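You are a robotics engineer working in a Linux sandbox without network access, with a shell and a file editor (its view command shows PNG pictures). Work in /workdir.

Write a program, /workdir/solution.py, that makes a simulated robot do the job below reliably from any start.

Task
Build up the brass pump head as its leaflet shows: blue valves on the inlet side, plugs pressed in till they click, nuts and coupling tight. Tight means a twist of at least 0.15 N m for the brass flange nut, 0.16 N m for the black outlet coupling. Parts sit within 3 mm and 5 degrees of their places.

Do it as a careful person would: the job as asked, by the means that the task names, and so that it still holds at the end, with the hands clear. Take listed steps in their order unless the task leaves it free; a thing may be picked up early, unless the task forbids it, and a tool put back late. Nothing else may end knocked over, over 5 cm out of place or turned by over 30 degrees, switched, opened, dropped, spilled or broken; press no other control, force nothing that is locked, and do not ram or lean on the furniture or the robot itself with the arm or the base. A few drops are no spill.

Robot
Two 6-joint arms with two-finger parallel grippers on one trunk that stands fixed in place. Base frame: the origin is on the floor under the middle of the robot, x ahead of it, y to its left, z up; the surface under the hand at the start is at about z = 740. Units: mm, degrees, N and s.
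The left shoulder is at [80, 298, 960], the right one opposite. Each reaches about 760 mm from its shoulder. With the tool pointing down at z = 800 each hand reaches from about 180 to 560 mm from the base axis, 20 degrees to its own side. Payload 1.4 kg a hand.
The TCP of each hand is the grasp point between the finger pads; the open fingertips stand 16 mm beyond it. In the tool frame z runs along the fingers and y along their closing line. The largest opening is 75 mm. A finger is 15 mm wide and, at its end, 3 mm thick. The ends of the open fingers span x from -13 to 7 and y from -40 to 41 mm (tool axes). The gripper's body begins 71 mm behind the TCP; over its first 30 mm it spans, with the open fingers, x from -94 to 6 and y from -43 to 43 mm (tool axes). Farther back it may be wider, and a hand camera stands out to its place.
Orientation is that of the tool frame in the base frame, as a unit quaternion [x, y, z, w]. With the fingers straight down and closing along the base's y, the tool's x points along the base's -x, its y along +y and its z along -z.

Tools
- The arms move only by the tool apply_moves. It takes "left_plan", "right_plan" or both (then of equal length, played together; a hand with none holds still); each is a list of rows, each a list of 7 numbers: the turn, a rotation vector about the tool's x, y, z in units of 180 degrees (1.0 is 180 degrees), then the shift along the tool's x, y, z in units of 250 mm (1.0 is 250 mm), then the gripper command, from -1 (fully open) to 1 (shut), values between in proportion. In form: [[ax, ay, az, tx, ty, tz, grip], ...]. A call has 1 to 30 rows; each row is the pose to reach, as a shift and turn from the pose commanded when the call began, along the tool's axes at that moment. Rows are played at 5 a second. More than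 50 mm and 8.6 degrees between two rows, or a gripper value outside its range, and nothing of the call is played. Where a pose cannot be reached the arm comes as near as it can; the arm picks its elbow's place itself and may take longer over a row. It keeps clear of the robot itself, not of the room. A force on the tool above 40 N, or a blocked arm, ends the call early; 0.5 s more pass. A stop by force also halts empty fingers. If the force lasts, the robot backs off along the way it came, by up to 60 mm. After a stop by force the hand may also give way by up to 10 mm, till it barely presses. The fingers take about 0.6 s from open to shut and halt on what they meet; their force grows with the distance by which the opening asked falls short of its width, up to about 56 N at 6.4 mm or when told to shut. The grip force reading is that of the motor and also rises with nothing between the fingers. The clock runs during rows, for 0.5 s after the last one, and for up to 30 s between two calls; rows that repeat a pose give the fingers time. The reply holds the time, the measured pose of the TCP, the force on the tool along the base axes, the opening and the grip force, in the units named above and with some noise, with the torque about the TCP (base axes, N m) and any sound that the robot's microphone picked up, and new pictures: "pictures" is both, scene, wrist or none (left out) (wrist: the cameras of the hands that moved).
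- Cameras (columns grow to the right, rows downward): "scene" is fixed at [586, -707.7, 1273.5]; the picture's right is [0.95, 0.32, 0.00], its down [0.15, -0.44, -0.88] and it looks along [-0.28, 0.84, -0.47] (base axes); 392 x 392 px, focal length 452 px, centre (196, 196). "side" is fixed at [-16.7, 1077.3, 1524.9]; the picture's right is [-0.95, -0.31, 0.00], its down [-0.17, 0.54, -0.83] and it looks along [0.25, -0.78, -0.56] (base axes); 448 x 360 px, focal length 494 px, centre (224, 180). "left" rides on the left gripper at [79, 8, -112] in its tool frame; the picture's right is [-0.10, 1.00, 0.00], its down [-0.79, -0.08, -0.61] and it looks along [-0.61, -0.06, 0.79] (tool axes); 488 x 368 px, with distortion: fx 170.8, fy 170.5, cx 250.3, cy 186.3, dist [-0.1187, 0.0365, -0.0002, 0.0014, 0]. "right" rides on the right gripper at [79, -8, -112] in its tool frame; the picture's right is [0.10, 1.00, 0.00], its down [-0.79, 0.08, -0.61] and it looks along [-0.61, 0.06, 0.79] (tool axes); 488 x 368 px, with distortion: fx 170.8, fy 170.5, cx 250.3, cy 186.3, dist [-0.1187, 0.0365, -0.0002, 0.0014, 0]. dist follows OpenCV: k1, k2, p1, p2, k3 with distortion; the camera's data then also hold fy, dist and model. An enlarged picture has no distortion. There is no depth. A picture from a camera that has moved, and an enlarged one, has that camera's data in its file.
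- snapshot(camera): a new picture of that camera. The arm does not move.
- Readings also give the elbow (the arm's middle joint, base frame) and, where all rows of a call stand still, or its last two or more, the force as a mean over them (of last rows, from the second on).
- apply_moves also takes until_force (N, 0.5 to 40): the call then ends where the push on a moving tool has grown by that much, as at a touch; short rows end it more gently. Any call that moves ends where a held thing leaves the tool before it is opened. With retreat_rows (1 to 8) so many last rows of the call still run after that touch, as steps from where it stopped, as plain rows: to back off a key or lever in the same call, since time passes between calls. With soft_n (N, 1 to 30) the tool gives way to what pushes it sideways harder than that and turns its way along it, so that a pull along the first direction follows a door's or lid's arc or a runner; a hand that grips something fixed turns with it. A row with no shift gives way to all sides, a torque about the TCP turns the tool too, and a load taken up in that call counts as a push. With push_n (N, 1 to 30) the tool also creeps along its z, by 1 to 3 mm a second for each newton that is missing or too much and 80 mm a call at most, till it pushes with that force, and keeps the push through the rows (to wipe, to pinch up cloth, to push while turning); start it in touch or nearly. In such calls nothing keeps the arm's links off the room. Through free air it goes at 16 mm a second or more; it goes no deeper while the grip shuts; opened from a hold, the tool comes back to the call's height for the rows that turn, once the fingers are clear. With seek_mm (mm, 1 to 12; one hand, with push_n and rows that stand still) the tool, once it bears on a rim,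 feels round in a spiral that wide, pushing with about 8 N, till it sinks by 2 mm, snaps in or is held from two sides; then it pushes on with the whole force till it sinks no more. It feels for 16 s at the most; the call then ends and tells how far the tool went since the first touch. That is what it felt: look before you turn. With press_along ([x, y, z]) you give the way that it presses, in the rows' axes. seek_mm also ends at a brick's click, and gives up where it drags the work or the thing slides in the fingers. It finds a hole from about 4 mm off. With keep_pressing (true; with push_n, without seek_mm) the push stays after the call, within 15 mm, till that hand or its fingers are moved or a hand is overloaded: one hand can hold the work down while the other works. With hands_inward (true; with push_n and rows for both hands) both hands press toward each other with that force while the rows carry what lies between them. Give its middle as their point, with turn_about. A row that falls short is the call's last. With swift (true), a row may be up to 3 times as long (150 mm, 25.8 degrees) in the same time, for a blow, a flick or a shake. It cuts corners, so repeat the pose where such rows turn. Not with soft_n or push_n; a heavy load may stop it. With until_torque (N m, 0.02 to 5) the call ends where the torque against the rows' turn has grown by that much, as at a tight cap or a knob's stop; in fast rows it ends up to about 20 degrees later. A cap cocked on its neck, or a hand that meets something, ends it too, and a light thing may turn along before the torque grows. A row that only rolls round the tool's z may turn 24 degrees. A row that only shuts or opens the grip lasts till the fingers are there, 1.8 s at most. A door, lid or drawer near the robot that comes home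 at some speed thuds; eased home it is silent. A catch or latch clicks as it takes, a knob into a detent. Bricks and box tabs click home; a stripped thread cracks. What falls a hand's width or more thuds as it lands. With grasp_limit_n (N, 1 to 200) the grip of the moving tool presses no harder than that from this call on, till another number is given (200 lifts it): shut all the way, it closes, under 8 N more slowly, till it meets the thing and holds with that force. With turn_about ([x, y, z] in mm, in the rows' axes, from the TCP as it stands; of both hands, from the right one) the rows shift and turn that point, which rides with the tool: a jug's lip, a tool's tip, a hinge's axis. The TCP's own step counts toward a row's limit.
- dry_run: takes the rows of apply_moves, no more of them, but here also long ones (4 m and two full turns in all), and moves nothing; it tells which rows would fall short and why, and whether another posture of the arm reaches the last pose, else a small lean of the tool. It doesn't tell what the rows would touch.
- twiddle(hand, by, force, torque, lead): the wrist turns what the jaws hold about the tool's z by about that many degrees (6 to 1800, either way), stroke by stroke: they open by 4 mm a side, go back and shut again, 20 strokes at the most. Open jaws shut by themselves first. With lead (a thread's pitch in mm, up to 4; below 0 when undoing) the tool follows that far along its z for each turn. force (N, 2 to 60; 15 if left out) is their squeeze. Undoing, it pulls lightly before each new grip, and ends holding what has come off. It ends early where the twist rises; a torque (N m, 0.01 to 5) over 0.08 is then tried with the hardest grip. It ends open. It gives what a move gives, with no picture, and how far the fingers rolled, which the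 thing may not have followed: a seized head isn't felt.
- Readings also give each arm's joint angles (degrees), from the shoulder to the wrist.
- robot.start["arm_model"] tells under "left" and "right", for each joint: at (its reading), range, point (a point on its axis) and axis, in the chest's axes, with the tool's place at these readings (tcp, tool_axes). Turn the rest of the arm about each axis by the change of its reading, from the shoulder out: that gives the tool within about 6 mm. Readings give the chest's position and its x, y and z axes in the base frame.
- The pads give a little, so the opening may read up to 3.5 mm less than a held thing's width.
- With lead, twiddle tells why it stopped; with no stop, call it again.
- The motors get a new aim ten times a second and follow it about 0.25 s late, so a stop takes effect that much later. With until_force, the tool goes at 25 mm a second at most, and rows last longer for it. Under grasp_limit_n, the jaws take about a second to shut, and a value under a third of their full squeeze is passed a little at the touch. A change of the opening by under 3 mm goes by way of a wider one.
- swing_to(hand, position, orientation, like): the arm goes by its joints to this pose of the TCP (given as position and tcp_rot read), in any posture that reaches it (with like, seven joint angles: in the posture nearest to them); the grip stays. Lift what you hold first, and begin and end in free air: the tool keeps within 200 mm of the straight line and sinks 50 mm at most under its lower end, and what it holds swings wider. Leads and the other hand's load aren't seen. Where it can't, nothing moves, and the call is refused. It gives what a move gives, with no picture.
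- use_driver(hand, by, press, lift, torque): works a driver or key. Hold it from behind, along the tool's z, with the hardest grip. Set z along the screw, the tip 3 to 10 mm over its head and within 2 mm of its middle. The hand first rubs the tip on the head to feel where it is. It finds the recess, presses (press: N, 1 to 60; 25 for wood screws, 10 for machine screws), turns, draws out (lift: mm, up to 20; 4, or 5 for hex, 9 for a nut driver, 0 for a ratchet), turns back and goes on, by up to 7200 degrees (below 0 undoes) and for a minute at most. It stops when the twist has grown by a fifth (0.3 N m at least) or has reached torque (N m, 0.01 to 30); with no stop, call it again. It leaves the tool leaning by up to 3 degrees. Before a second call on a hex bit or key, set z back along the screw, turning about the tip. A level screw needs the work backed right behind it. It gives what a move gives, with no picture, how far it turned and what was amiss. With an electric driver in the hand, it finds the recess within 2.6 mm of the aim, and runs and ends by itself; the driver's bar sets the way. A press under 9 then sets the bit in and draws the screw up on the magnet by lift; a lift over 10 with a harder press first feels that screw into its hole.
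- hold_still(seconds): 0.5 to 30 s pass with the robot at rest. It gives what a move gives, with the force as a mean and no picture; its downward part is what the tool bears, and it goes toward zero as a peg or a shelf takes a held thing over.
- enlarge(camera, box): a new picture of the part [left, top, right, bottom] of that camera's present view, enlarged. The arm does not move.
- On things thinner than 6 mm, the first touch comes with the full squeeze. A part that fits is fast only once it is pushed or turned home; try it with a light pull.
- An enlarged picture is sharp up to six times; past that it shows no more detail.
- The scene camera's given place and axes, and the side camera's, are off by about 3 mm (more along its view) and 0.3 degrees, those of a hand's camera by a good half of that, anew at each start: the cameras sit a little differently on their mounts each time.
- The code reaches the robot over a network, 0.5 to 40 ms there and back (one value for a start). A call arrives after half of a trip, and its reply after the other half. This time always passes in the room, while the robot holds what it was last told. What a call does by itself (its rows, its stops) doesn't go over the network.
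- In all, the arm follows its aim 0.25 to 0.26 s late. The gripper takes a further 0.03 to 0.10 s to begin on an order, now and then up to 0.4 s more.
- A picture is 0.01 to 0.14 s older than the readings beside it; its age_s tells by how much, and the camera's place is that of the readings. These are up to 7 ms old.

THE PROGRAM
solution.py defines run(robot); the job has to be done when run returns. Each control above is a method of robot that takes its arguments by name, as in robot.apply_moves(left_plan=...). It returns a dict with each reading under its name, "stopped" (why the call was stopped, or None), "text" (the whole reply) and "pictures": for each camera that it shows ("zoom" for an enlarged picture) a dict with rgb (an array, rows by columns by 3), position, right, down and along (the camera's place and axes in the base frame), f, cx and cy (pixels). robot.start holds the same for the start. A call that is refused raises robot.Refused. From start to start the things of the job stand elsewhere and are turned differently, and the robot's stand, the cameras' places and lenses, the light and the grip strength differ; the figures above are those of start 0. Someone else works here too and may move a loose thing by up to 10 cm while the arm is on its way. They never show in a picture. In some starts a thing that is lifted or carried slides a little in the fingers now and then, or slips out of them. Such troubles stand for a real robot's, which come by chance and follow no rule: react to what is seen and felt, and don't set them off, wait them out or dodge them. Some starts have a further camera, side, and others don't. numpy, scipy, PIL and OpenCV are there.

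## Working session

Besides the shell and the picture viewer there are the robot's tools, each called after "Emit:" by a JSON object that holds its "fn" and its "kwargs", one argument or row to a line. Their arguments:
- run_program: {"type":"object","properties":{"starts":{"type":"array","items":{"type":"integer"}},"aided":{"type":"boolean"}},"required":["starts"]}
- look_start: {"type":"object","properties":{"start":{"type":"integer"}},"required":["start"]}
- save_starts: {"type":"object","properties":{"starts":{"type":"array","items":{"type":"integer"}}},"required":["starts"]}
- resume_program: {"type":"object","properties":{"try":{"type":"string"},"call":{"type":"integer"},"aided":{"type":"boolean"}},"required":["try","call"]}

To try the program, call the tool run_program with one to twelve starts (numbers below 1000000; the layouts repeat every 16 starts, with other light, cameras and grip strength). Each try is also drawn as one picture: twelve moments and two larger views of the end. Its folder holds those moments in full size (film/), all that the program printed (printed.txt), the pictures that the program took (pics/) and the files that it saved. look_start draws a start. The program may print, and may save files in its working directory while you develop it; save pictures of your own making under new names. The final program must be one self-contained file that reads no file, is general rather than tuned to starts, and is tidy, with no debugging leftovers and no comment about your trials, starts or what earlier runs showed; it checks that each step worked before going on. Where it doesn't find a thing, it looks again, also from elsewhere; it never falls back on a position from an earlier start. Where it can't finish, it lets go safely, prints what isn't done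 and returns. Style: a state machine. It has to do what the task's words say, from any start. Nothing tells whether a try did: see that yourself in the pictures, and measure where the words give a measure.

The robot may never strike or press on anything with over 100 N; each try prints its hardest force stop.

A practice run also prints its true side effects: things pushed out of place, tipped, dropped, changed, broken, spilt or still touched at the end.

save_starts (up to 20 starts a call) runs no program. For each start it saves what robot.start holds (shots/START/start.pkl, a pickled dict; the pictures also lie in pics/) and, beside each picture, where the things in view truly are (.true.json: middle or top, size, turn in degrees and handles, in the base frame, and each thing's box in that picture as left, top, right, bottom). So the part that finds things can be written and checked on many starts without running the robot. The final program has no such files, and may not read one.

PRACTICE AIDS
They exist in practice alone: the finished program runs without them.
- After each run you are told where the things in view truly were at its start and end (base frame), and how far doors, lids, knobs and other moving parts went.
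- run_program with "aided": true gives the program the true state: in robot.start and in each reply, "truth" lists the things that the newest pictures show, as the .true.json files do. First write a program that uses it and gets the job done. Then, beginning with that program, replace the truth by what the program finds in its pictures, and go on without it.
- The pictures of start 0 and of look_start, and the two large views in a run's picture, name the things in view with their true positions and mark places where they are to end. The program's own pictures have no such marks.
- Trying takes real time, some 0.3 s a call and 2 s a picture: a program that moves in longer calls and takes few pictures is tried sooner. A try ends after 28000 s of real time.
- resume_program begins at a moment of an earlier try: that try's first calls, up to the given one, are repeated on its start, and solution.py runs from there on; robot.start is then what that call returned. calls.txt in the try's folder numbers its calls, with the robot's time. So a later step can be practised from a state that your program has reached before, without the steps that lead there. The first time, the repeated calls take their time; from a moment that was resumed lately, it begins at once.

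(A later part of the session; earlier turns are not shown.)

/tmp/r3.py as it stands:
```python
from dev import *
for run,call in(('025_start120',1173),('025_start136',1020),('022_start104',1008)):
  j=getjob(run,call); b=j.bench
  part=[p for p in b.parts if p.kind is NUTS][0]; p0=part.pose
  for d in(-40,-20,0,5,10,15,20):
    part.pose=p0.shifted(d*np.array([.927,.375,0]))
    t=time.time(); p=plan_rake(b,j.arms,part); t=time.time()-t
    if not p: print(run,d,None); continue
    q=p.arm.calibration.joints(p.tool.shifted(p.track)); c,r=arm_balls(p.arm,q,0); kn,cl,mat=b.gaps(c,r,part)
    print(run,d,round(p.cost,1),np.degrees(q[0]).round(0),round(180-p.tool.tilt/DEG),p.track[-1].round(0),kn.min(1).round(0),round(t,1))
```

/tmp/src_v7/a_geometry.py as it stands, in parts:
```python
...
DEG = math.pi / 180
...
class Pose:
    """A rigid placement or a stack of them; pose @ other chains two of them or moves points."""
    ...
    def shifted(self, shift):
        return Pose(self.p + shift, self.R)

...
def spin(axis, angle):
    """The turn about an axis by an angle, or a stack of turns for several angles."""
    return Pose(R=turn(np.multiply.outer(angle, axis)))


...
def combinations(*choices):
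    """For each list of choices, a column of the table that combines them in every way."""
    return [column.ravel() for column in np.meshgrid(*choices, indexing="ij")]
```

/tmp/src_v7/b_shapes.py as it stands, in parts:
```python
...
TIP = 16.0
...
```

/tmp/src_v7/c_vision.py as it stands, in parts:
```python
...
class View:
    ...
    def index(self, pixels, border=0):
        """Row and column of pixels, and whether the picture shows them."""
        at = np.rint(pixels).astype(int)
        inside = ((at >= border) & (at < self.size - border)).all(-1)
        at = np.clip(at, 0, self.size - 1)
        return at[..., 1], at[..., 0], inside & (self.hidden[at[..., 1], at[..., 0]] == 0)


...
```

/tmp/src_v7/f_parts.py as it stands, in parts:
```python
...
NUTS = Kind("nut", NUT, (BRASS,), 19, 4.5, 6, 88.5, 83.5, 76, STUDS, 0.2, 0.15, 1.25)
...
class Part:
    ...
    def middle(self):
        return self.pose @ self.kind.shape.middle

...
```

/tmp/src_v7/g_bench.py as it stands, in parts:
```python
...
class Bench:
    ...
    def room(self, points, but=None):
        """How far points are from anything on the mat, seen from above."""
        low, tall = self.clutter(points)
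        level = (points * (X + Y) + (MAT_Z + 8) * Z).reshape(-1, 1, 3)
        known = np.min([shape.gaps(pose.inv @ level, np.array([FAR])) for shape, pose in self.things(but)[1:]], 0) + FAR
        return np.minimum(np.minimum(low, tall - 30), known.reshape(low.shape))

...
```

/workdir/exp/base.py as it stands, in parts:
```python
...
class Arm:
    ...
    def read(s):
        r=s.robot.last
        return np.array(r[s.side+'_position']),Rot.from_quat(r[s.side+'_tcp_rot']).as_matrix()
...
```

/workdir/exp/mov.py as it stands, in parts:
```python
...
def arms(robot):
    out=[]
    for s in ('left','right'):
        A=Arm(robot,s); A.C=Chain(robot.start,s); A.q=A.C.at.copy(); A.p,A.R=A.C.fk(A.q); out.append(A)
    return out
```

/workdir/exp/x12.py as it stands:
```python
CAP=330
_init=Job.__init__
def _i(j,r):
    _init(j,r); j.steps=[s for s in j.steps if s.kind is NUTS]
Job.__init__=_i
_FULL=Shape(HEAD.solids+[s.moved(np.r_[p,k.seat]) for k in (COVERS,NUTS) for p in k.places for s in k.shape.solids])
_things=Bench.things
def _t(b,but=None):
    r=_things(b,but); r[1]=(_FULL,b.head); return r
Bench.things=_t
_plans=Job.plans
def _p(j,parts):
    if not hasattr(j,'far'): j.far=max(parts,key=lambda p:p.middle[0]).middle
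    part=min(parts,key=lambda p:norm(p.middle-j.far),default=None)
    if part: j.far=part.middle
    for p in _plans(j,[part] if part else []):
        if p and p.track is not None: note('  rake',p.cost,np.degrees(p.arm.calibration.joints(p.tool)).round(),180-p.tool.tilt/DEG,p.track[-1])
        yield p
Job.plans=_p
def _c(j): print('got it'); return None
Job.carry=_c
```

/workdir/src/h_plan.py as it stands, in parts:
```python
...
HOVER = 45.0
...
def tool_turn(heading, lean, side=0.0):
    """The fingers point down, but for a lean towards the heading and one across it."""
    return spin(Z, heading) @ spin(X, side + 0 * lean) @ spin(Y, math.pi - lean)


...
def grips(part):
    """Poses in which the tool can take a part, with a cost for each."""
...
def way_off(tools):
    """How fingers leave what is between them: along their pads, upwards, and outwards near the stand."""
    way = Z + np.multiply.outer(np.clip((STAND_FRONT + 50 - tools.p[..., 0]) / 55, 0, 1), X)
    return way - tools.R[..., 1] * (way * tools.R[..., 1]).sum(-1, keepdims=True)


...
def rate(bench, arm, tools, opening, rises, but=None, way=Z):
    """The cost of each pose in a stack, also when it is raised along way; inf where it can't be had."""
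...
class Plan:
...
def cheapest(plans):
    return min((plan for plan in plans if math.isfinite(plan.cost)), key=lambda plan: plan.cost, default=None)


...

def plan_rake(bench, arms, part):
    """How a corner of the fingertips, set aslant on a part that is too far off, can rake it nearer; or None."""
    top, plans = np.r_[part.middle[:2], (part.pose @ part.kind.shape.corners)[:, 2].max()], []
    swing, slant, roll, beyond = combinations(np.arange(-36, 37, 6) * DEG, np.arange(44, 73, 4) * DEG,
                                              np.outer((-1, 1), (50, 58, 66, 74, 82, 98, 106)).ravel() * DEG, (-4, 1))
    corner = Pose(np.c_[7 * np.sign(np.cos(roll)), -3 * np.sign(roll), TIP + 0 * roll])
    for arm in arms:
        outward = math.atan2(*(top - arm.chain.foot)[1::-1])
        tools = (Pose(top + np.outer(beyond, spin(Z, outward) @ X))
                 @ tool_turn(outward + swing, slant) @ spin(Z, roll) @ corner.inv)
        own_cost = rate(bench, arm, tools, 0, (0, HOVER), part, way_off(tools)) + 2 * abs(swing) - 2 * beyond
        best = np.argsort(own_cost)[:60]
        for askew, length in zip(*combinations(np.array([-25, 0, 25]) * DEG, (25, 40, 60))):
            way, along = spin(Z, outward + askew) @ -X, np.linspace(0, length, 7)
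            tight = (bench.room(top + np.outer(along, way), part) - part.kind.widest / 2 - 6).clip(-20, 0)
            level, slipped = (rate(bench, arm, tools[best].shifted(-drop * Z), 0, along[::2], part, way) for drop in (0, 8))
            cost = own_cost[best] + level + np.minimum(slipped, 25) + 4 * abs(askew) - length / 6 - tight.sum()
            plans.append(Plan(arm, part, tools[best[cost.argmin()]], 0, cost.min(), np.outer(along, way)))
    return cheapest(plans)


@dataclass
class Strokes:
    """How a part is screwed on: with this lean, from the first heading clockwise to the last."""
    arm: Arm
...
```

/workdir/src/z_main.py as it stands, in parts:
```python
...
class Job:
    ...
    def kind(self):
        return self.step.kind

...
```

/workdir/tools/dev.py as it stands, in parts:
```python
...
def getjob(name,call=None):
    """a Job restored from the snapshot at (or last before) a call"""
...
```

View /workdir/view/rk.png

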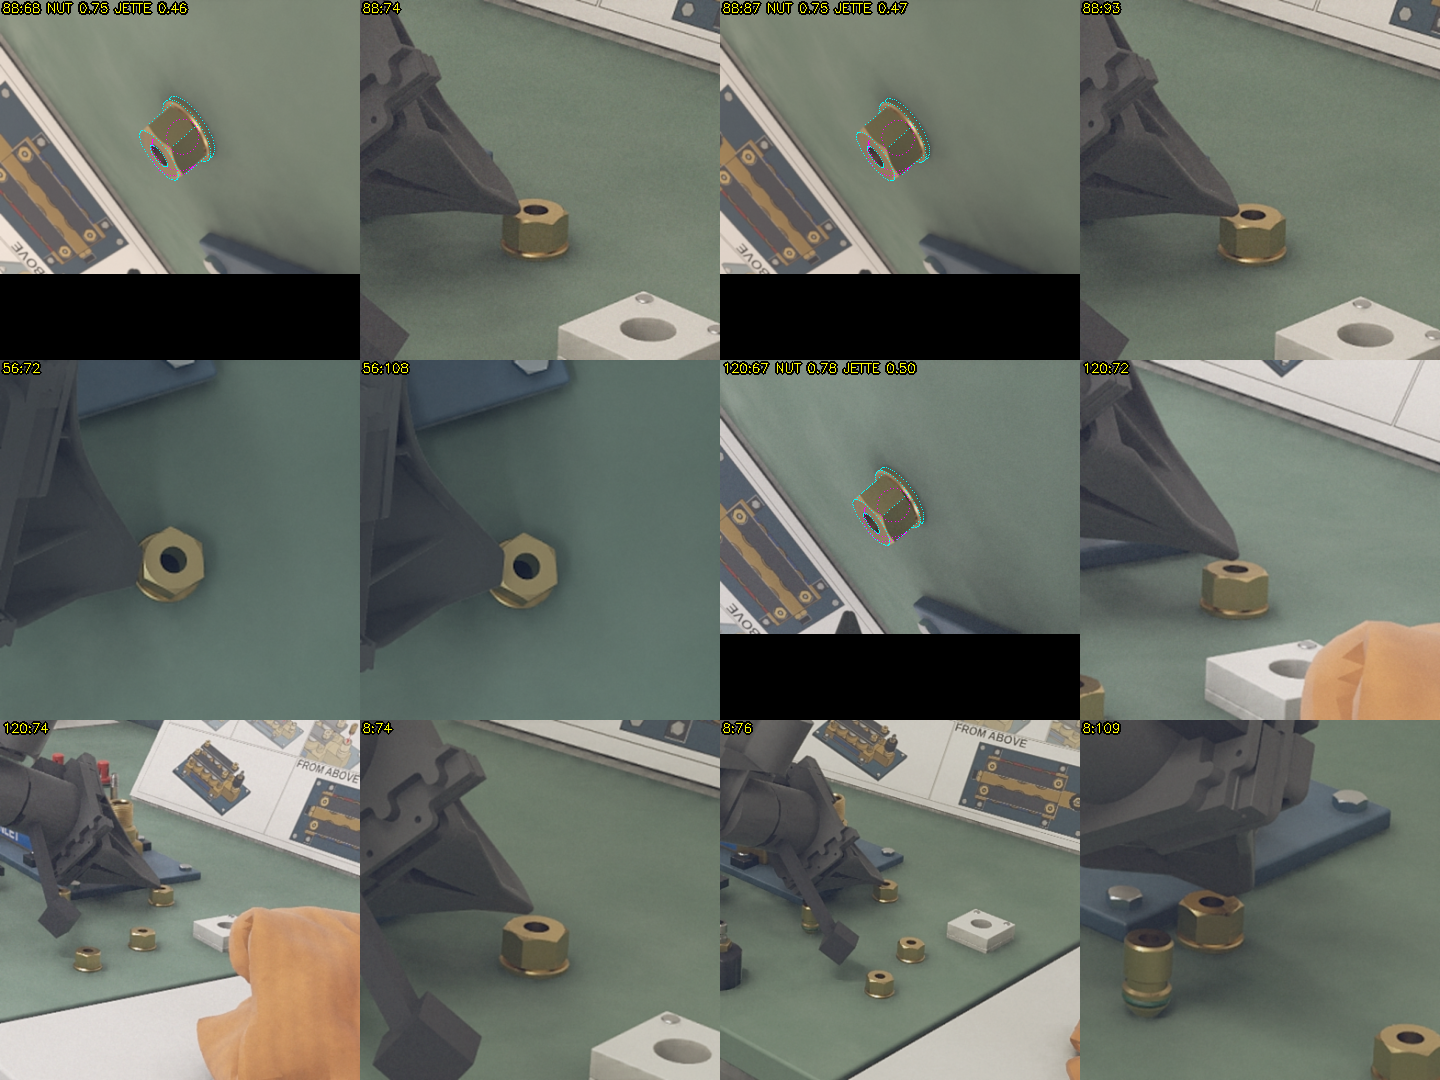

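```bash
cd /workdir && cat > /tmp/r4.py <<'E'
from dev import *
j=getjob('025_start136',1020); b=j.bench
part=[p for p in b.parts if p.kind is NUTS][0]; p0=part.pose; arm=j.arms[1]
xs=np.arange(600,731,10)
print('    ',' '.join(f'{x:4d}' for x in xs))
for y in range(-20,-141,-10):
    row=[]
    for x in xs:
        part.pose=p0.shifted(np.array([x,y,0])-p0.p*(X+Y))
        c=rate(b,arm,grips(part)[0],31,(0,),part).min(); row.append(f'{c:4.0f}')
    print(f'{y:4d}',' '.join(row))
E
./py /tmp/r4.py; cat src/f_parts.py; head -32 src/a_geometry.py
```

```text
      600  610  620  630  640  650  660  670  680  690  700  710  720  730
 -20  inf  inf  inf  inf  inf  inf  inf  inf  inf  inf  inf  inf  inf  inf
 -30  inf  inf  inf  inf  inf  inf  inf  inf  inf  inf  inf  inf  inf  inf
 -40  inf  inf  inf  inf  inf    4    5    6  inf  inf  inf  inf  inf  inf
 -50  inf  inf  inf  inf    3    2    3    3  inf  inf  inf  inf  inf  inf
 -60  inf  inf  inf    2    2    2    2    3    4  inf  inf  inf  inf  inf
 -70  inf  inf    2    2    2    2    2    2    3  inf  inf  inf  inf  inf
 -80    4  inf  inf  inf    2    2    2    2    3    4  inf  inf  inf  inf
 -90  inf  inf    3    5    2    2    2    2    2    3  inf  inf  inf  inf
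-100    3    3    3  inf    2    2    2    2    2    2    4  inf  inf  inf
-110    2    2    2    2    1    2    1    1    1    2    3  inf  inf  inf
-120    1    3  inf  inf    2    1    1    1    1    2    3  inf  inf  inf
-130    1    2  inf    3    2    1    1    1    1    1    2    4  inf  inf
-140    1    1    1    2    1    1    1    1    1    1    2    3  inf  inf
# ----------------------------------------------------------------------------------------------
# The parts, the leaflet's steps, and telling one part from another
# ----------------------------------------------------------------------------------------------


@dataclass(eq=False)
class Kind:
    name: str
    shape: Shape
    stuffs: tuple    # what it mostly looks like
    width: float     # between the pads
    tip: float       # the fingertips stay this far above its base
    sides: int       # from how many directions it can be gripped
    rim: float       # height of its base over the mat where it meets the head,
    entered: float   # where it is safely in,
    seat: float      # and where it is home
    places: list
    weight: float = 0.0
    twist: float = 0.0    # N m at which it is tight, if it is screwed on
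    pitch: float = 0.0

    @property
    def widest(self):
        return np.ptp(self.shape.corners[:, 0])

    @property
    def toppling(self):
        """The tilt from which the part falls over rather than back on its base."""
        corners = self.shape.corners
        return math.atan2(corners[corners[:, 2] < 1, 0].max(), 0.6 * self.shape.height)

    def load(self, held):
        """Balls round the part where the hand holds it."""
        radius = math.hypot(self.widest, self.shape.height) / 2
        reach = Y * max(self.shape.corners[:, 1].max() - radius, 0)
        return ball_row(held @ (self.shape.middle - reach), held @ (self.shape.middle + reach),
                        1 + round(2 * reach[1] / radius), radius)


ROUND = 24
BLUE_VALVES = Kind("blue valve", BLUE_VALVE, (BLUE,), 14, 17, ROUND, 56, 43, 34, PORTS[:3])
RED_VALVES = Kind("red valve", RED_VALVE, (RED,), 14, 17, ROUND, 56, 43, 34, PORTS[3:])
PLUGS = Kind("plug", PLUG, (STEEL,), 28, 11.5, ROUND, 56, 52, 48, PORTS, 0.6)
COVERS = Kind("cover", COVER, (STEEL, PLATE), 30, 0, 2, 88.5, 74, 68, [(-ROW_X, 0), (ROW_X, 0)], 3.3)
NUTS = Kind("nut", NUT, (BRASS,), 19, 4.5, 6, 88.5, 83.5, 76, STUDS, 0.2, 0.15, 1.25)
JETTERS = Kind("jetter", JETTER, (BRASS,), 16, 16, ROUND, 75.3, 66, 58, [OUTLET])
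COUPLINGS = Kind("coupling", COUPLING, (STEEL,), 36, 12, ROUND, 75.3, 67.5, 61.5, [OUTLET], 0.5, 0.16, 1.5)
KINDS = [BLUE_VALVES, RED_VALVES, PLUGS, COVERS, NUTS, JETTERS, COUPLINGS]    # in the leaflet's order


@dataclass(eq=False)
class Part:
    kind: Kind
    pose: Pose
    score: float = 1.0

    @property
    def middle(self):
        return self.pose @ self.kind.shape.middle

    @property
    def upright(self):
        return self.pose.up[2] > 0.95

    @property
    def lying(self):
        return abs(self.pose.up[2]) < 0.5 and self.kind is not COVERS

    @property
    def heading(self):
        axis = self.pose.up if self.lying else self.pose.R[:, 0]
        return math.atan2(axis[1], axis[0])

    def doubt(self, shift, angle):
        """Covariance of a part at rest whose place is unsure by shift and whose heading by angle."""
        pivot = Pose(self.middle) @ spin(Z, self.heading)
        if self.kind is COVERS:
            return spread_about(self.pose, pivot, [shift, shift, 1.5], [0.7, 0.7 + self.pose.tilt / (4 * DEG), angle])
        if self.lying:
            return spread_about(self.pose, pivot, [shift, shift, 1], [10, 4, angle])
        return spread([shift, shift, 0.3], [0.1, 0.1, angle if self.kind is NUTS else 1])


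def resting_parts(kind, point, heading):
    """The ways in which a part may rest at a point, each with a handicap for being less usual."""
    if kind is COVERS:
        for height, axis, tilt in ((16, X, 0), (4, X, 0), (12, Y, -30), (12, Y, 30), (13, X, -5), (13, X, 5)):
            place = Pose([*point[:2], MAT_Z + height]) @ spin(Z, heading) @ spin(axis, tilt * DEG)
            yield Part(kind, place @ Pose(-kind.shape.middle)), 0.005 * (tilt != 0)
        return
    for yaw, tilt, handicap in [(0, 0, 0), (0, 180, 0.05)] + [(yaw, 90, 0.04) for yaw in range(0, 360, 60)]:
        pose = Pose(point) @ spin(Z, yaw * DEG) @ spin(Y, tilt * DEG) @ Pose(-kind.shape.middle)
        yield Part(kind, pose.shifted(Z * (MAT_Z - (pose @ kind.shape.corners)[:, 2].min()))), handicap


def match(view, part, shift, angle):
    """The part moved onto its picture and scored by colours and edges, and how unlikely that move is."""
    shape, prior, covariance = part.kind.shape, view.pose.inv @ part.pose, part.doubt(shift, angle)
    fit = fit_edges(view, shape, fit_colours(view, shape, prior, covariance, 5, 80)[0], prior, covariance)
    colours = colour_scores(view, fit.pose, np.zeros((1, 6)), *probes(view, shape, fit.pose))[0]
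    score = (colours + fit.support) / 2 * (fit.count >= 40)
    return Part(part.kind, view.pose @ fit.pose, score), surprise(prior, covariance, fit.pose)


def identify(view, point, heading, kinds):
    """The part that best explains what a picture shows at a point."""
    rated = []
    for kind in kinds:
        for guess, handicap in resting_parts(kind, point, heading):
            part, unlikely = match(view, guess, 6, 5 if kind is COVERS else 25)
            rated.append((part.score - handicap - 0.008 * unlikely * (kind is COVERS), part))
    return max(rated, key=lambda pair: pair[0])[1]
import copy
import math
from contextlib import suppress
from dataclasses import dataclass
from enum import Enum, auto

import cv2
import numpy as np
from scipy.spatial.transform import Rotation

# ----------------------------------------------------------------------------------------------
# Geometry. Lengths are in mm; a twist is a shift and a rotation vector (radians).
# ----------------------------------------------------------------------------------------------

X, Y, Z = np.eye(3)
DEG = math.pi / 180
norm = np.linalg.norm


def unit(v):
    return v / (norm(v, axis=-1, keepdims=True) + 1e-12)


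def turn(rotvec):
    return Rotation.from_rotvec(rotvec).as_matrix()


def rotvec(R):
    return Rotation.from_matrix(R).as_rotvec()


def skew(v):
```

```bash
cd /workdir && cat > /tmp/e2.py <<'E'
s=open('src/h_plan.py').read()
a=s.index('def plan_rake'); b=s.index('@dataclass\nclass Strokes')
new='''def plan_rake(bench, arms, part):
    """How the fingers, laid aslant over a part that is too far off, can rake it nearer; or None."""
    top, plans = np.r_[part.middle[:2], (part.pose @ part.kind.shape.corners)[:, 2].max()], []
    swing, slant, roll, beyond = combinations(np.arange(-36, 37, 6) * DEG, np.arange(48, 73, 4) * DEG,
                                              np.outer((-1, 1), (50, 58, 66, 74, 82, 100)).ravel() * DEG, (-3, 1, 5, 9))
    corner = Pose(np.c_[7 * np.sign(np.cos(roll)), -3 * np.sign(roll), TIP + 0 * roll])
    for arm in arms:
        outward = math.atan2(*(top - arm.chain.foot)[1::-1])
        tools = (Pose(top + np.outer(beyond, spin(Z, outward) @ X))
                 @ tool_turn(outward + swing, slant) @ spin(Z, roll) @ corner.inv)
        own_cost = rate(bench, arm, tools, 0, (0, HOVER), part, way_off(tools)) + 2 * abs(swing) - 3 * beyond
        best = np.argsort(own_cost)[:60]
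        for askew, length in zip(*combinations(np.array([-30, -15, 0, 15, 30]) * DEG, (25, 50, 75))):
            way, along = spin(Z, outward + askew) @ -X, np.linspace(0, length, 7)
            tight = (bench.room(top + np.outer(along, way), part) - part.kind.widest / 2 - 8).clip(-20, 0)
            level, slipped = (rate(bench, arm, tools[best].shifted(-drop * Z), 0, along[::2], part, way) for drop in (0, 8))
            taking = rate(bench, arm, grips(part)[0], part.kind.widest + 9, (length - 14, length), part, way).min()
            cost = (own_cost[best] + level + np.minimum(slipped, 12) + min(taking, 12)
                    + 4 * abs(askew) - length / 10 - tight.sum())
            plans.append(Plan(arm, part, tools[best[cost.argmin()]], 0, cost.min(), np.outer(along, way)))
    return cheapest(plans)


'''
open('src/h_plan.py','w').write(s[:a]+new+s[b:])
E
./py /tmp/e2.py; sed -i 's/round(180-p.tool.tilt\/DEG),/round(180-p.tool.tilt\/DEG),"beyond",round((p.tool@(7,0,16)-part.middle)@[.927,.375,0]),/; s/(-40,-20,0,5,10,15,20)/(-30,-10,-5,0,5,10,15)/' /tmp/r3.py; ./py /tmp/r3.py; grep -n "copy\." src/*.py | head -3; python3 tools/build.py exp/x12.py
```

```text
025_start120 -30 -17.1 [19. 81. 45. -2. -2. 47.] 60 beyond 10 [-46. -59.   0.] [19. 16. 15. 16. 16. 11.  8.] 5.7
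025_start120 -10 -5.9 [ 20.  87.  35.   1. -22. -63.] 64 beyond 11 [-69. -28.   0.] [ 7.  4.  7. 14. 16. 15. 17.] 4.0
025_start120 -5 7.3 [ 18.  88.  38.  -6. -30. -81.] 68 beyond 11 [-50.  -6.   0.] [6. 5. 6. 6. 2. 2. 3.] 3.7
025_start120 0 10.8 [ 18.  90.  37. -12. -31. -79.] 72 beyond 10 [-23.  -9.   0.] [6. 7. 7. 8. 9. 6. 2.] 3.4
025_start120 5 23.7 [ 18.  93.  34. -11. -31. -87.] 72 beyond 10 [-20. -15.   0.] [2. 4. 4. 3. 3. 5. 6.] 2.5
025_start120 10 37.9 [ 18.  91.  35. -11. -31. -79.] 72 beyond 2 [-23.  -9.   0.] [5. 7. 7. 8. 8. 8. 4.] 1.7
025_start120 15 52.4 [ 18.  92.  34. -10. -31. -79.] 72 beyond -2 [-23.  -9.   0.] [4. 7. 7. 7. 8. 9. 5.] 1.4
025_start136 -30 -18.0 [19. 76. 58. -9.  3. 66.] 60 beyond 10 [-46. -19.   0.] [ 9. 13. 13. 14. 17. 19. 16.] 5.9
025_start136 -10 -13.9 [ 19.  82.  43.  -3. -24. -64.] 64 beyond 11 [-69. -29.   0.] [ 8.  7. 12. 13. 16. 16. 14.] 3.4
025_start136 -5 -10.7 [ 19.  85.  38.  -0. -24. -64.] 64 beyond 11 [-69. -29.   0.] [10.  7. 10. 13. 14. 16. 15.] 4.5
025_start136 0 -4.5 [ 21.  86.  37.  -1. -17. -60.] 64 beyond 11 [-59. -46.   0.] [ 5.  7.  8. 14. 12. 14. 10.] 2.8
025_start136 5 7.5 [ 18.  89.  36.  -4. -31. -82.] 68 beyond 11 [-23. -10.   0.] [ 5.  8.  9. 10. 11.  8.  5.] 2.4
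025_start136 10 13.6 [ 18.  91.  35. -11. -32. -79.] 72 beyond 10 [-23. -10.   0.] [ 5.  8. 10. 10. 10.  9.  6.] 3.0
025_start136 15 27.9 [ 18.  92.  34. -10. -32. -79.] 72 beyond 6 [-23. -10.   0.] [ 5.  7. 10. 10. 10. 10.  7.] 1.6
022_start104 -30 -17.5 [19. 77. 55. -8.  3. 66.] 60 beyond 10 [-46. -19.   0.] [ 9. 14. 13. 14. 17. 20. 17.] 5.5
022_start104 -10 -12.5 [ 20.  84.  41.  -2. -23. -64.] 64 beyond 11 [-69. -29.   0.] [ 8.  7. 11. 14. 16. 16. 14.] 3.7
022_start104 -5 -7.8 [ 20.  87.  35.   1. -23. -63.] 64 beyond 11 [-69. -29.   0.] [10.  7. 10. 14. 15. 17. 15.] 3.4
022_start104 0 -1.5 [ 21.  88.  33.   0. -16. -60.] 64 beyond 11 [-59. -46.   0.] [ 5.  6.  8. 14. 12. 14. 11.] 3.0
022_start104 5 11.3 [ 18.  90.  36.  -6. -30. -89.] 68 beyond 10 [-23. -10.   0.] [3. 5. 5. 4. 6. 8. 4.] 2.5
022_start104 10 23.1 [ 18.  93.  34. -11. -32. -87.] 72 beyond 10 [-23. -10.   0.] [4. 6. 4. 3. 2. 5. 6.] 2.2
022_start104 15 38.1 [ 18.  91.  35. -11. -32. -79.] 72 beyond 2 [-23. -10.   0.] [ 7.  9.  9. 10.  9.  7.  4.] 2.1
src/b_shapes.py:15:        other = copy.copy(self)
built ['exp/x12.py'] 2238
```

Emit:
{"fn": "run_program", "kwargs": {
  "starts": [8,24,40,56,88,104,120,136]
}}

```text
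start 8: the program ran to its end; ended at 262 s after 151 calls; force stops 0; side effects: ph nut2 is still touched; picture: runs/027_start8/film.png
truly, at the start (base frame, mm): blue check valve middle [315.0, -8.0, 755.0], turned 14.0 degrees; blue check valve middle [316.0, 265.0, 755.0], turned -114.0 degrees; blue check valve middle [356.0, -47.0, 755.0], turned 11.0 degrees; black valve cover middle [426.0, -44.0, 756.0], turned -45.0 degrees; red check valve middle [545.0, 351.0, 755.0], turned -156.0 degrees; red check valve middle [486.0, 368.0, 755.0], turned 133.0 degrees; red check valve middle [520.0, 298.0, 755.0], turned -172.0 degrees; black valve cover middle [470.0, 1.0, 756.0], turned -45.0 degrees; large jetter middle [612.0, -115.0, 753.0], turned 167.0 degrees; valve plug middle [386.0, 227.0, 750.0], turned 11.0 degrees; valve plug middle [351.0, 354.0, 750.0], turned -72.0 degrees; valve plug middle [412.0, 343.0, 750.0], turned -145.0 degrees; brass flange nut middle [660.0, -215.0, 747.0], turned 41.0 degrees; brass flange nut middle [503.0, -154.0, 747.0], turned 20.0 degrees; valve plug middle [377.0, 88.0, 750.0], turned -105.0 degrees; valve plug middle [266.0, 167.0, 750.0], turned -139.0 degrees
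truly, at the end (base frame, mm): blue check valve middle [315.0, -8.0, 755.0], turned 14.0 degrees; blue check valve middle [316.0, 265.0, 755.0], turned -114.0 degrees; blue check valve middle [356.0, -47.0, 755.0], turned 11.0 degrees; black valve cover middle [426.0, -44.0, 756.0], turned -45.0 degrees; red check valve middle [545.0, 351.0, 755.0], turned -156.0 degrees; red check valve middle [486.0, 368.0, 755.0], turned 133.0 degrees; red check valve middle [520.0, 298.0, 755.0], turned -172.0 degrees; black valve cover middle [470.0, 1.0, 756.0], turned -45.0 degrees; large jetter middle [612.0, -119.0, 753.0], turned 166.0 degrees; valve plug middle [386.0, 227.0, 750.0], turned 11.0 degrees; valve plug middle [351.0, 354.0, 750.0], turned -72.0 degrees; valve plug middle [412.0, 343.0, 750.0], turned -145.0 degrees; brass flange nut middle [660.0, -215.0, 747.0], turned 41.0 degrees; brass flange nut middle [503.0, -154.0, 747.0], turned 20.0 degrees; valve plug middle [377.0, 88.0, 750.0], turned -105.0 degrees; valve plug middle [266.0, 167.0, 750.0], turned -139.0 degrees
got it
calls 151 sim 262 real 497 cpu 129

start 24: the program ran to its end; ended at 304 s after 172 calls; force stops 0; side effects: ph nut2 is still touched; picture: runs/027_start24/film.png
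truly, at the start (base frame, mm): blue check valve middle [315.0, -8.0, 755.0], turned 14.0 degrees; blue check valve middle [316.0, 265.0, 755.0], turned -114.0 degrees; blue check valve middle [356.0, -47.0, 755.0], turned 11.0 degrees; black valve cover middle [426.0, -44.0, 756.0], turned -45.0 degrees; red check valve middle [545.0, 351.0, 755.0], turned -156.0 degrees; red check valve middle [486.0, 368.0, 755.0], turned 133.0 degrees; red check valve middle [520.0, 298.0, 755.0], turned -172.0 degrees; black valve cover middle [470.0, 1.0, 756.0], turned -45.0 degrees; large jetter middle [612.0, -115.0, 753.0], turned 167.0 degrees; valve plug middle [386.0, 227.0, 750.0], turned 11.0 degrees; valve plug middle [351.0, 354.0, 750.0], turned -72.0 degrees; valve plug middle [412.0, 343.0, 750.0], turned -145.0 degrees; brass flange nut middle [660.0, -215.0, 747.0], turned 41.0 degrees; brass flange nut middle [503.0, -154.0, 747.0], turned 20.0 degrees; valve plug middle [377.0, 88.0, 750.0], turned -105.0 degrees; valve plug middle [266.0, 167.0, 750.0], turned -139.0 degrees
truly, at the end (base frame, mm): blue check valve middle [315.0, -8.0, 755.0], turned 14.0 degrees; blue check valve middle [316.0, 265.0, 755.0], turned -114.0 degrees; blue check valve middle [356.0, -47.0, 755.0], turned 11.0 degrees; black valve cover middle [426.0, -44.0, 756.0], turned -45.0 degrees; red check valve middle [545.0, 351.0, 755.0], turned -156.0 degrees; red check valve middle [486.0, 368.0, 755.0], turned 133.0 degrees; red check valve middle [520.0, 298.0, 755.0], turned -172.0 degrees; black valve cover middle [470.0, 1.0, 756.0], turned -45.0 degrees; large jetter middle [614.0, -125.0, 753.0], turned 168.0 degrees; valve plug middle [386.0, 227.0, 750.0], turned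 11.0 degrees; valve plug middle [351.0, 354.0, 750.0], turned -72.0 degrees; valve plug middle [412.0, 343.0, 750.0], turned -145.0 degrees; brass flange nut middle [660.0, -215.0, 747.0], turned 41.0 degrees; brass flange nut middle [503.0, -154.0, 747.0], turned 20.0 degrees; valve plug middle [377.0, 88.0, 750.0], turned -105.0 degrees; valve plug middle [266.0, 167.0, 750.0], turned -139.0 degrees
got it
calls 172 sim 304 real 552 cpu 147

start 40: the program ran to its end; ended at 171 s after 147 calls; force stops 0; side effects: none; picture: runs/027_start40/film.png
truly, at the start (base frame, mm): blue check valve middle [315.0, -8.0, 755.0], turned 14.0 degrees; blue check valve middle [316.0, 265.0, 755.0], turned -114.0 degrees; blue check valve middle [356.0, -47.0, 755.0], turned 11.0 degrees; black valve cover middle [426.0, -44.0, 756.0], turned -45.0 degrees; red check valve middle [545.0, 351.0, 755.0], turned -156.0 degrees; red check valve middle [486.0, 368.0, 755.0], turned 133.0 degrees; red check valve middle [520.0, 298.0, 755.0], turned -172.0 degrees; black valve cover middle [470.0, 1.0, 756.0], turned -45.0 degrees; large jetter middle [612.0, -115.0, 753.0], turned 167.0 degrees; valve plug middle [386.0, 227.0, 750.0], turned 11.0 degrees; valve plug middle [351.0, 354.0, 750.0], turned -72.0 degrees; valve plug middle [412.0, 343.0, 750.0], turned -145.0 degrees; brass flange nut middle [660.0, -215.0, 747.0], turned 41.0 degrees; brass flange nut middle [503.0, -154.0, 747.0], turned 20.0 degrees; valve plug middle [377.0, 88.0, 750.0], turned -105.0 degrees; valve plug middle [266.0, 167.0, 750.0], turned -139.0 degrees
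truly, at the end (base frame, mm): blue check valve middle [315.0, -8.0, 755.0], turned 14.0 degrees; blue check valve middle [316.0, 265.0, 755.0], turned -114.0 degrees; blue check valve middle [356.0, -47.0, 755.0], turned 11.0 degrees; black valve cover middle [426.0, -44.0, 756.0], turned -45.0 degrees; red check valve middle [545.0, 351.0, 755.0], turned -156.0 degrees; red check valve middle [486.0, 368.0, 755.0], turned 133.0 degrees; red check valve middle [520.0, 298.0, 755.0], turned -172.0 degrees; black valve cover middle [470.0, 1.0, 756.0], turned -45.0 degrees; large jetter middle [612.0, -115.0, 753.0], turned 167.0 degrees; valve plug middle [386.0, 227.0, 750.0], turned 11.0 degrees; valve plug middle [351.0, 354.0, 750.0], turned -72.0 degrees; valve plug middle [412.0, 343.0, 750.0], turned -145.0 degrees; brass flange nut middle [660.0, -215.0, 747.0], turned 41.0 degrees; brass flange nut middle [503.0, -154.0, 747.0], turned 20.0 degrees; valve plug middle [377.0, 88.0, 750.0], turned -105.0 degrees; valve plug middle [266.0, 167.0, 750.0], turned -139.0 degrees
APPROACH: the nut doesn't lie as it did
No nut can be taken.
No nut can be taken.
No nut can be taken.
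Not done: 4 x nut
calls 147 sim 171 real 366 cpu 80

start 56: the program ran to its end; ended at 144 s after 109 calls; force stops 0; side effects: ph nut2 is still touched; picture: runs/027_start56/film.png
truly, at the start (base frame, mm): blue check valve middle [315.0, -8.0, 755.0], turned 14.0 degrees; blue check valve middle [316.0, 265.0, 755.0], turned -114.0 degrees; blue check valve middle [356.0, -47.0, 755.0], turned 11.0 degrees; black valve cover middle [426.0, -44.0, 756.0], turned -45.0 degrees; red check valve middle [545.0, 351.0, 755.0], turned -156.0 degrees; red check valve middle [486.0, 368.0, 755.0], turned 133.0 degrees; red check valve middle [520.0, 298.0, 755.0], turned -172.0 degrees; black valve cover middle [470.0, 1.0, 756.0], turned -45.0 degrees; large jetter middle [612.0, -115.0, 753.0], turned 167.0 degrees; valve plug middle [386.0, 227.0, 750.0], turned 11.0 degrees; valve plug middle [351.0, 354.0, 750.0], turned -72.0 degrees; valve plug middle [412.0, 343.0, 750.0], turned -145.0 degrees; brass flange nut middle [660.0, -215.0, 747.0], turned 41.0 degrees; brass flange nut middle [503.0, -154.0, 747.0], turned 20.0 degrees; valve plug middle [377.0, 88.0, 750.0], turned -105.0 degrees; valve plug middle [266.0, 167.0, 750.0], turned -139.0 degrees
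truly, at the end (base frame, mm): blue check valve middle [315.0, -8.0, 755.0], turned 14.0 degrees; blue check valve middle [316.0, 265.0, 755.0], turned -114.0 degrees; blue check valve middle [356.0, -47.0, 755.0], turned 11.0 degrees; black valve cover middle [425.0, -45.0, 756.0], turned -47.0 degrees; red check valve middle [545.0, 351.0, 755.0], turned -156.0 degrees; red check valve middle [486.0, 368.0, 755.0], turned 133.0 degrees; red check valve middle [520.0, 298.0, 755.0], turned -172.0 degrees; black valve cover middle [455.0, -4.0, 756.0], turned -60.0 degrees; large jetter middle [598.0, -124.0, 748.0], turned 122.0 degrees; valve plug middle [386.0, 227.0, 750.0], turned 11.0 degrees; valve plug middle [351.0, 354.0, 750.0], turned -72.0 degrees; valve plug middle [412.0, 343.0, 750.0], turned -145.0 degrees; brass flange nut middle [659.0, -215.0, 747.0], turned 42.0 degrees; brass flange nut middle [503.0, -154.0, 747.0], turned 20.0 degrees; valve plug middle [377.0, 88.0, 750.0], turned -105.0 degrees; valve plug middle [266.0, 167.0, 750.0], turned -139.0 degrees
got it
calls 109 sim 144 real 306 cpu 66

start 88: the program ran to its end; ended at 153 s after 106 calls; force stops 0; side effects: ph nut2 is still touched; picture: runs/027_start88/film.png
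truly, at the start (base frame, mm): blue check valve middle [315.0, -8.0, 755.0], turned 14.0 degrees; blue check valve middle [316.0, 265.0, 755.0], turned -114.0 degrees; blue check valve middle [356.0, -47.0, 755.0], turned 11.0 degrees; black valve cover middle [426.0, -44.0, 756.0], turned -45.0 degrees; red check valve middle [545.0, 351.0, 755.0], turned -156.0 degrees; red check valve middle [486.0, 368.0, 755.0], turned 133.0 degrees; red check valve middle [520.0, 298.0, 755.0], turned -172.0 degrees; black valve cover middle [470.0, 1.0, 756.0], turned -45.0 degrees; large jetter middle [612.0, -115.0, 753.0], turned 167.0 degrees; valve plug middle [386.0, 227.0, 750.0], turned 11.0 degrees; valve plug middle [351.0, 354.0, 750.0], turned -72.0 degrees; valve plug middle [412.0, 343.0, 750.0], turned -145.0 degrees; brass flange nut middle [660.0, -215.0, 747.0], turned 41.0 degrees; brass flange nut middle [503.0, -154.0, 747.0], turned 20.0 degrees; valve plug middle [377.0, 88.0, 750.0], turned -105.0 degrees; valve plug middle [266.0, 167.0, 750.0], turned -139.0 degrees
truly, at the end (base frame, mm): blue check valve middle [315.0, -8.0, 755.0], turned 14.0 degrees; blue check valve middle [316.0, 265.0, 755.0], turned -114.0 degrees; blue check valve middle [356.0, -47.0, 755.0], turned 11.0 degrees; black valve cover middle [426.0, -44.0, 756.0], turned -45.0 degrees; red check valve middle [545.0, 351.0, 755.0], turned -156.0 degrees; red check valve middle [486.0, 368.0, 755.0], turned 133.0 degrees; red check valve middle [520.0, 298.0, 755.0], turned -172.0 degrees; black valve cover middle [470.0, 1.0, 756.0], turned -45.0 degrees; large jetter middle [612.0, -117.0, 753.0], turned 167.0 degrees; valve plug middle [386.0, 227.0, 750.0], turned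 11.0 degrees; valve plug middle [351.0, 354.0, 750.0], turned -72.0 degrees; valve plug middle [412.0, 343.0, 750.0], turned -145.0 degrees; brass flange nut middle [660.0, -215.0, 747.0], turned 41.0 degrees; brass flange nut middle [503.0, -154.0, 747.0], turned 20.0 degrees; valve plug middle [377.0, 88.0, 750.0], turned -105.0 degrees; valve plug middle [266.0, 167.0, 750.0], turned -139.0 degrees
got it
calls 106 sim 153 real 332 cpu 73

start 104: the program ran to its end; ended at 199 s after 129 calls; force stops 0; side effects: ph nut2 is still touched; picture: runs/027_start104/film.png
truly, at the start (base frame, mm): blue check valve middle [315.0, -8.0, 755.0], turned 14.0 degrees; blue check valve middle [316.0, 265.0, 755.0], turned -114.0 degrees; blue check valve middle [356.0, -47.0, 755.0], turned 11.0 degrees; black valve cover middle [426.0, -44.0, 756.0], turned -45.0 degrees; red check valve middle [545.0, 351.0, 755.0], turned -156.0 degrees; red check valve middle [486.0, 368.0, 755.0], turned 133.0 degrees; red check valve middle [520.0, 298.0, 755.0], turned -172.0 degrees; black valve cover middle [470.0, 1.0, 756.0], turned -45.0 degrees; large jetter middle [612.0, -115.0, 753.0], turned 167.0 degrees; valve plug middle [386.0, 227.0, 750.0], turned 11.0 degrees; valve plug middle [351.0, 354.0, 750.0], turned -72.0 degrees; valve plug middle [412.0, 343.0, 750.0], turned -145.0 degrees; brass flange nut middle [660.0, -215.0, 747.0], turned 41.0 degrees; brass flange nut middle [503.0, -154.0, 747.0], turned 20.0 degrees; valve plug middle [377.0, 88.0, 750.0], turned -105.0 degrees; valve plug middle [266.0, 167.0, 750.0], turned -139.0 degrees
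truly, at the end (base frame, mm): blue check valve middle [315.0, -8.0, 755.0], turned 14.0 degrees; blue check valve middle [316.0, 265.0, 755.0], turned -114.0 degrees; blue check valve middle [356.0, -47.0, 755.0], turned 11.0 degrees; black valve cover middle [426.0, -44.0, 756.0], turned -45.0 degrees; red check valve middle [545.0, 351.0, 755.0], turned -156.0 degrees; red check valve middle [486.0, 368.0, 755.0], turned 133.0 degrees; red check valve middle [520.0, 298.0, 755.0], turned -172.0 degrees; black valve cover middle [470.0, 1.0, 756.0], turned -45.0 degrees; large jetter middle [613.0, -119.0, 753.0], turned 167.0 degrees; valve plug middle [386.0, 227.0, 750.0], turned 11.0 degrees; valve plug middle [351.0, 354.0, 750.0], turned -72.0 degrees; valve plug middle [412.0, 343.0, 750.0], turned -145.0 degrees; brass flange nut middle [660.0, -215.0, 747.0], turned 41.0 degrees; brass flange nut middle [503.0, -154.0, 747.0], turned 20.0 degrees; valve plug middle [377.0, 88.0, 750.0], turned -105.0 degrees; valve plug middle [266.0, 167.0, 750.0], turned -139.0 degrees
got it
calls 129 sim 199 real 405 cpu 93

start 120: the program ran to its end; ended at 285 s after 158 calls; force stops 0; side effects: ph nut2 is still touched; picture: runs/027_start120/film.png
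truly, at the start (base frame, mm): blue check valve middle [315.0, -8.0, 755.0], turned 14.0 degrees; blue check valve middle [316.0, 265.0, 755.0], turned -114.0 degrees; blue check valve middle [356.0, -47.0, 755.0], turned 11.0 degrees; black valve cover middle [426.0, -44.0, 756.0], turned -45.0 degrees; red check valve middle [545.0, 351.0, 755.0], turned -156.0 degrees; red check valve middle [486.0, 368.0, 755.0], turned 133.0 degrees; red check valve middle [520.0, 298.0, 755.0], turned -172.0 degrees; black valve cover middle [470.0, 1.0, 756.0], turned -45.0 degrees; large jetter middle [612.0, -115.0, 753.0], turned 167.0 degrees; valve plug middle [386.0, 227.0, 750.0], turned 11.0 degrees; valve plug middle [351.0, 354.0, 750.0], turned -72.0 degrees; valve plug middle [412.0, 343.0, 750.0], turned -145.0 degrees; brass flange nut middle [660.0, -215.0, 747.0], turned 41.0 degrees; brass flange nut middle [503.0, -154.0, 747.0], turned 20.0 degrees; valve plug middle [377.0, 88.0, 750.0], turned -105.0 degrees; valve plug middle [266.0, 167.0, 750.0], turned -139.0 degrees
truly, at the end (base frame, mm): blue check valve middle [315.0, -8.0, 755.0], turned 14.0 degrees; blue check valve middle [316.0, 265.0, 755.0], turned -114.0 degrees; blue check valve middle [356.0, -47.0, 755.0], turned 11.0 degrees; black valve cover middle [426.0, -44.0, 756.0], turned -45.0 degrees; red check valve middle [545.0, 351.0, 755.0], turned -156.0 degrees; red check valve middle [486.0, 368.0, 755.0], turned 133.0 degrees; red check valve middle [520.0, 298.0, 755.0], turned -172.0 degrees; black valve cover middle [470.0, 1.0, 756.0], turned -45.0 degrees; large jetter middle [612.0, -115.0, 753.0], turned 167.0 degrees; valve plug middle [386.0, 227.0, 750.0], turned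 11.0 degrees; valve plug middle [351.0, 354.0, 750.0], turned -72.0 degrees; valve plug middle [412.0, 343.0, 750.0], turned -145.0 degrees; brass flange nut middle [660.0, -215.0, 747.0], turned 41.0 degrees; brass flange nut middle [503.0, -154.0, 747.0], turned 20.0 degrees; valve plug middle [377.0, 88.0, 750.0], turned -105.0 degrees; valve plug middle [266.0, 167.0, 750.0], turned -139.0 degrees
got it
calls 158 sim 284 real 503 cpu 138

start 136: the program ran to its end; ended at 304 s after 188 calls; force stops 0; side effects: ph nut2 is still touched; picture: runs/027_start136/film.png
truly, at the start (base frame, mm): blue check valve middle [315.0, -8.0, 755.0], turned 14.0 degrees; blue check valve middle [316.0, 265.0, 755.0], turned -114.0 degrees; blue check valve middle [356.0, -47.0, 755.0], turned 11.0 degrees; black valve cover middle [426.0, -44.0, 756.0], turned -45.0 degrees; red check valve middle [545.0, 351.0, 755.0], turned -156.0 degrees; red check valve middle [486.0, 368.0, 755.0], turned 133.0 degrees; red check valve middle [520.0, 298.0, 755.0], turned -172.0 degrees; black valve cover middle [470.0, 1.0, 756.0], turned -45.0 degrees; large jetter middle [612.0, -115.0, 753.0], turned 167.0 degrees; valve plug middle [386.0, 227.0, 750.0], turned 11.0 degrees; valve plug middle [351.0, 354.0, 750.0], turned -72.0 degrees; valve plug middle [412.0, 343.0, 750.0], turned -145.0 degrees; brass flange nut middle [660.0, -215.0, 747.0], turned 41.0 degrees; brass flange nut middle [503.0, -154.0, 747.0], turned 20.0 degrees; valve plug middle [377.0, 88.0, 750.0], turned -105.0 degrees; valve plug middle [266.0, 167.0, 750.0], turned -139.0 degrees
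truly, at the end (base frame, mm): blue check valve middle [315.0, -8.0, 755.0], turned 14.0 degrees; blue check valve middle [316.0, 265.0, 755.0], turned -114.0 degrees; blue check valve middle [356.0, -47.0, 755.0], turned 11.0 degrees; black valve cover middle [426.0, -44.0, 756.0], turned -45.0 degrees; red check valve middle [545.0, 351.0, 755.0], turned -156.0 degrees; red check valve middle [486.0, 368.0, 755.0], turned 133.0 degrees; red check valve middle [520.0, 298.0, 755.0], turned -172.0 degrees; black valve cover middle [470.0, 1.0, 756.0], turned -45.0 degrees; large jetter middle [561.0, -175.0, 753.0], turned 167.0 degrees; valve plug middle [386.0, 227.0, 750.0], turned 11.0 degrees; valve plug middle [351.0, 354.0, 750.0], turned -72.0 degrees; valve plug middle [412.0, 343.0, 750.0], turned -145.0 degrees; brass flange nut middle [658.0, -218.0, 747.0], turned 51.0 degrees; brass flange nut middle [503.0, -154.0, 747.0], turned 20.0 degrees; valve plug middle [377.0, 88.0, 750.0], turned -105.0 degrees; valve plug middle [266.0, 167.0, 750.0], turned -139.0 degrees
got it
calls 188 sim 304 real 528 cpu 137
```

```bash
cd /workdir && cat > /tmp/rk.sh <<'E'
for d in runs/$1_*; do echo == $d; grep "  rake\|hooked\|dragged\|identify nut\|sight" $d/notes.txt | awk '/identify nut/{n=$6" "$7" t"$10} /  rake/{$1=$2=$3="";r=$0} /hooked/{h=$4" "$5" "$6} /dragged/{print $1,n,"|",r,"| h",h,"| d",$4,$5,$6} END{print n}'; done
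E
sh /tmp/rk.sh 027
```

```text
== runs/027_start104
[73 [727.9 -24.8 t0 |    3.81 [18. 88. 38. -7. -30. -81.] 68.00 [-23.11 -9.52 0.] | h [1.21 0.45 -0.41] | d [-15.06 -5.37 -3.25]
[95 [713.2 -30.4 t0 |    -6.10 [19. 82. 45. -5. -23. -64.] 64.00 [-69.33 -28.61 0.] | h [0.47 -0.5 0.38] | d [-59.07 -21.09 -4.15]
[113 [658.9 -46. t0 |    -18.32 [20. 70. 62. 1. 3. 51.] 52.00 [-39.41 -30.77 0.] | h [-0.59 1.02 0.5] | d [-29.62 -17.53 -2.22]
[626.7 -66.8 t0
== runs/027_start120
[74 [730. -25.4 t0 |    10.73 [18. 90. 38. -13. -31. -78.] 72.00 [-23.13 -9.48 0.] | h [-0.7 -0.16 -1.25] | d [-19.28 -6.28 -3.86]
[100 [714.2 -29.8 t0 |    -1.17 [19. 85. 41. -1. -29. -75.] 64.00 [-69.32 -28.63 0.] | h [0.49 -0.71 -0.31] | d [-59.18 -21.91 -4.73]
[119 [657.3 -50.1 t0 |    -8.07 [19. 69. 66. -3. 3. 67.] 52.00 [-15.15 -19.89 0.] | h [0.66 0.62 0.51] | d [-6.98 -5.42 -1.94]
[137 [645.3 -57.6 t0 |    -13.18 [18. 67. 68. -2. -3. 47.] 52.00 [-15.22 -19.83 0.] | h [0.99 1.1 -0.22] | d [-6.07 -5.28 -2.64]
[640.7 -64.2 t0
== runs/027_start136
[75 [718.2 -27.5 t0 |    -2.65 [19. 84. 40. -2. -23. -64.] 64.00 [-69.3 -28.69 0.] | h [-1.82 -0.82 -5.88] | d [-64.27 -24.54 -21.15]
[94 [720.4 -19.5 t0 |    3.17 [19. 87. 35. 1. -24. -64.] 64.00 [-69.03 -29.32 0.] | h [0.16 -0.01 -1.52] | d [-63.3 -23.11 -16.93]
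[112 [719.7 -13.4 t0 |    8.27 [16. 91. 33. -8. -12. 68.] 68.00 [-22.93 -9.96 0.] | h [2.19 1.08 6.94] | d [-18.02 -6.62 -4.61]
[130 [705.9 -18. t0 |    -4.89 [18. 84. 41. -0. -4. 62.] 60.00 [-45.82 -20.01 0.] | h [-2.69 -0.56 -5.48] | d [-37.85 -12.37 -6.3]
[148 [670.7 -29.1 t0 |    -17.64 [19. 71. 63. -7. 2. 66.] 56.00 [-38.9 -31.42 0.] | h [-2.35 0.38 -4.98] | d [-32.15 -19.37 -7.44]
[171 [637.8 -49.3 t0 |    4.91 [19. 64. 73. -5. 2. 50.] 52.00 [-58.73 -46.64 0.] | h [-1.9 -0.98 -6.76] | d [-47.94 -33.35 -8.4]
[592.9 -82. t0
== runs/027_start24
[76 [725.5 -27.9 t0 |    5.16 [18. 87. 40. -8. -30. -81.] 68.00 [-23.14 -9.46 0.] | h [-1. -0.11 -2.25] | d [-17.63 -6.13 -6.84]
[94 [708.2 -33. t0 |    -6.36 [18. 83. 42. -2. -3. 63.] 60.00 [-69.35 -28.57 0.] | h [-2.31 1.31 -4.21] | d [-60.17 -18.69 -6.48]
[115 [648.7 -54. t0 |    -7.55 [18. 67. 67. -3. -3. 54.] 52.00 [-15.16 -19.88 0.] | h [0.18 2. -1.63] | d [-8.26 -3.63 -5.83]
[137 [641.9 -57.9 t0 |    -8.64 [18. 66. 69. -3. -3. 46.] 52.00 [-15.19 -19.86 0.] | h [0.43 0.53 -2.18] | d [-7.95 -4.31 -6.61]
[155 [638.3 -61.9 t0 |    -2.10 [18. 65. 72. -4. -3. 46.] 52.00 [-15.26 -19.8 0.] | h [-0.86 -0.03 -2.77] | d [-8.35 -5.42 -7.07]
[637.8 -65.7 t0
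== runs/027_start40
[766.5 42.6 t0
== runs/027_start56
[73 [715.2 -29.7 t0 |    -2.45 [19. 84. 39. -1. -23. -64.] 64.00 [-69.33 -28.6 0.] | h [-2.63 -1.4 -5.75] | d [-65.86 -24.49 -21.13]
[91 [712.9 -18.9 t0 |    -6.58 [18. 86. 38. -5. -4. 62.] 64.00 [-68.89 -29.66 0.] | h [-2.09 0.11 -2.61] | d [-60.67 -23.27 -5.87]
[660.8 -41.4 t0
== runs/027_start8
[75 [726.6 -35.5 t0 |    5.51 [18. 88. 39. -7. -30. -81.] 68.00 [-24.83 -2.89 0.] | h [0.25 -0.87 -2.64] | d [-16.35 -5.6 -5.15]
[100 [713.2 -37.4 t0 |    -5.02 [20. 83. 43. -4. -22. -63.] 64.00 [-69.59 -27.97 0.] | h [0.16 -1.54 1.31] | d [-59.69 -25.2 -6.05]
[118 [659.7 -57.1 t0 |    -16.87 [20. 70. 61. 1. 3. 51.] 52.00 [-39.9 -30.13 0.] | h [0.31 -0.27 -1.13] | d [-28.74 -17.91 -3.84]
[136 [626.6 -74.9 t0 |    -5.32 [18. 62. 77. -7. -3. 47.] 52.00 [-69.7 -27.69 0.] | h [0.09 0.61 -1.7] | d [-54.81 -21.02 -4.33]
[570.2 -95. t0
== runs/027_start88
[73 [715.3 -34.3 t0 |    -1.34 [19. 85. 38. -1. -23. -63.] 64.00 [-69.5 -28.18 0.] | h [-1.1 -0.44 -4.68] | d [-58.94 -21.83 -8.1]
[90 [660.1 -50. t0 |    -19.38 [21. 69. 68. -8. 9. 63.] 56.00 [-39.61 -30.52 0.] | h [-0.78 0.66 -2.24] | d [-32.68 -18.83 -8.21]
[634.8 -67.4 t0
```

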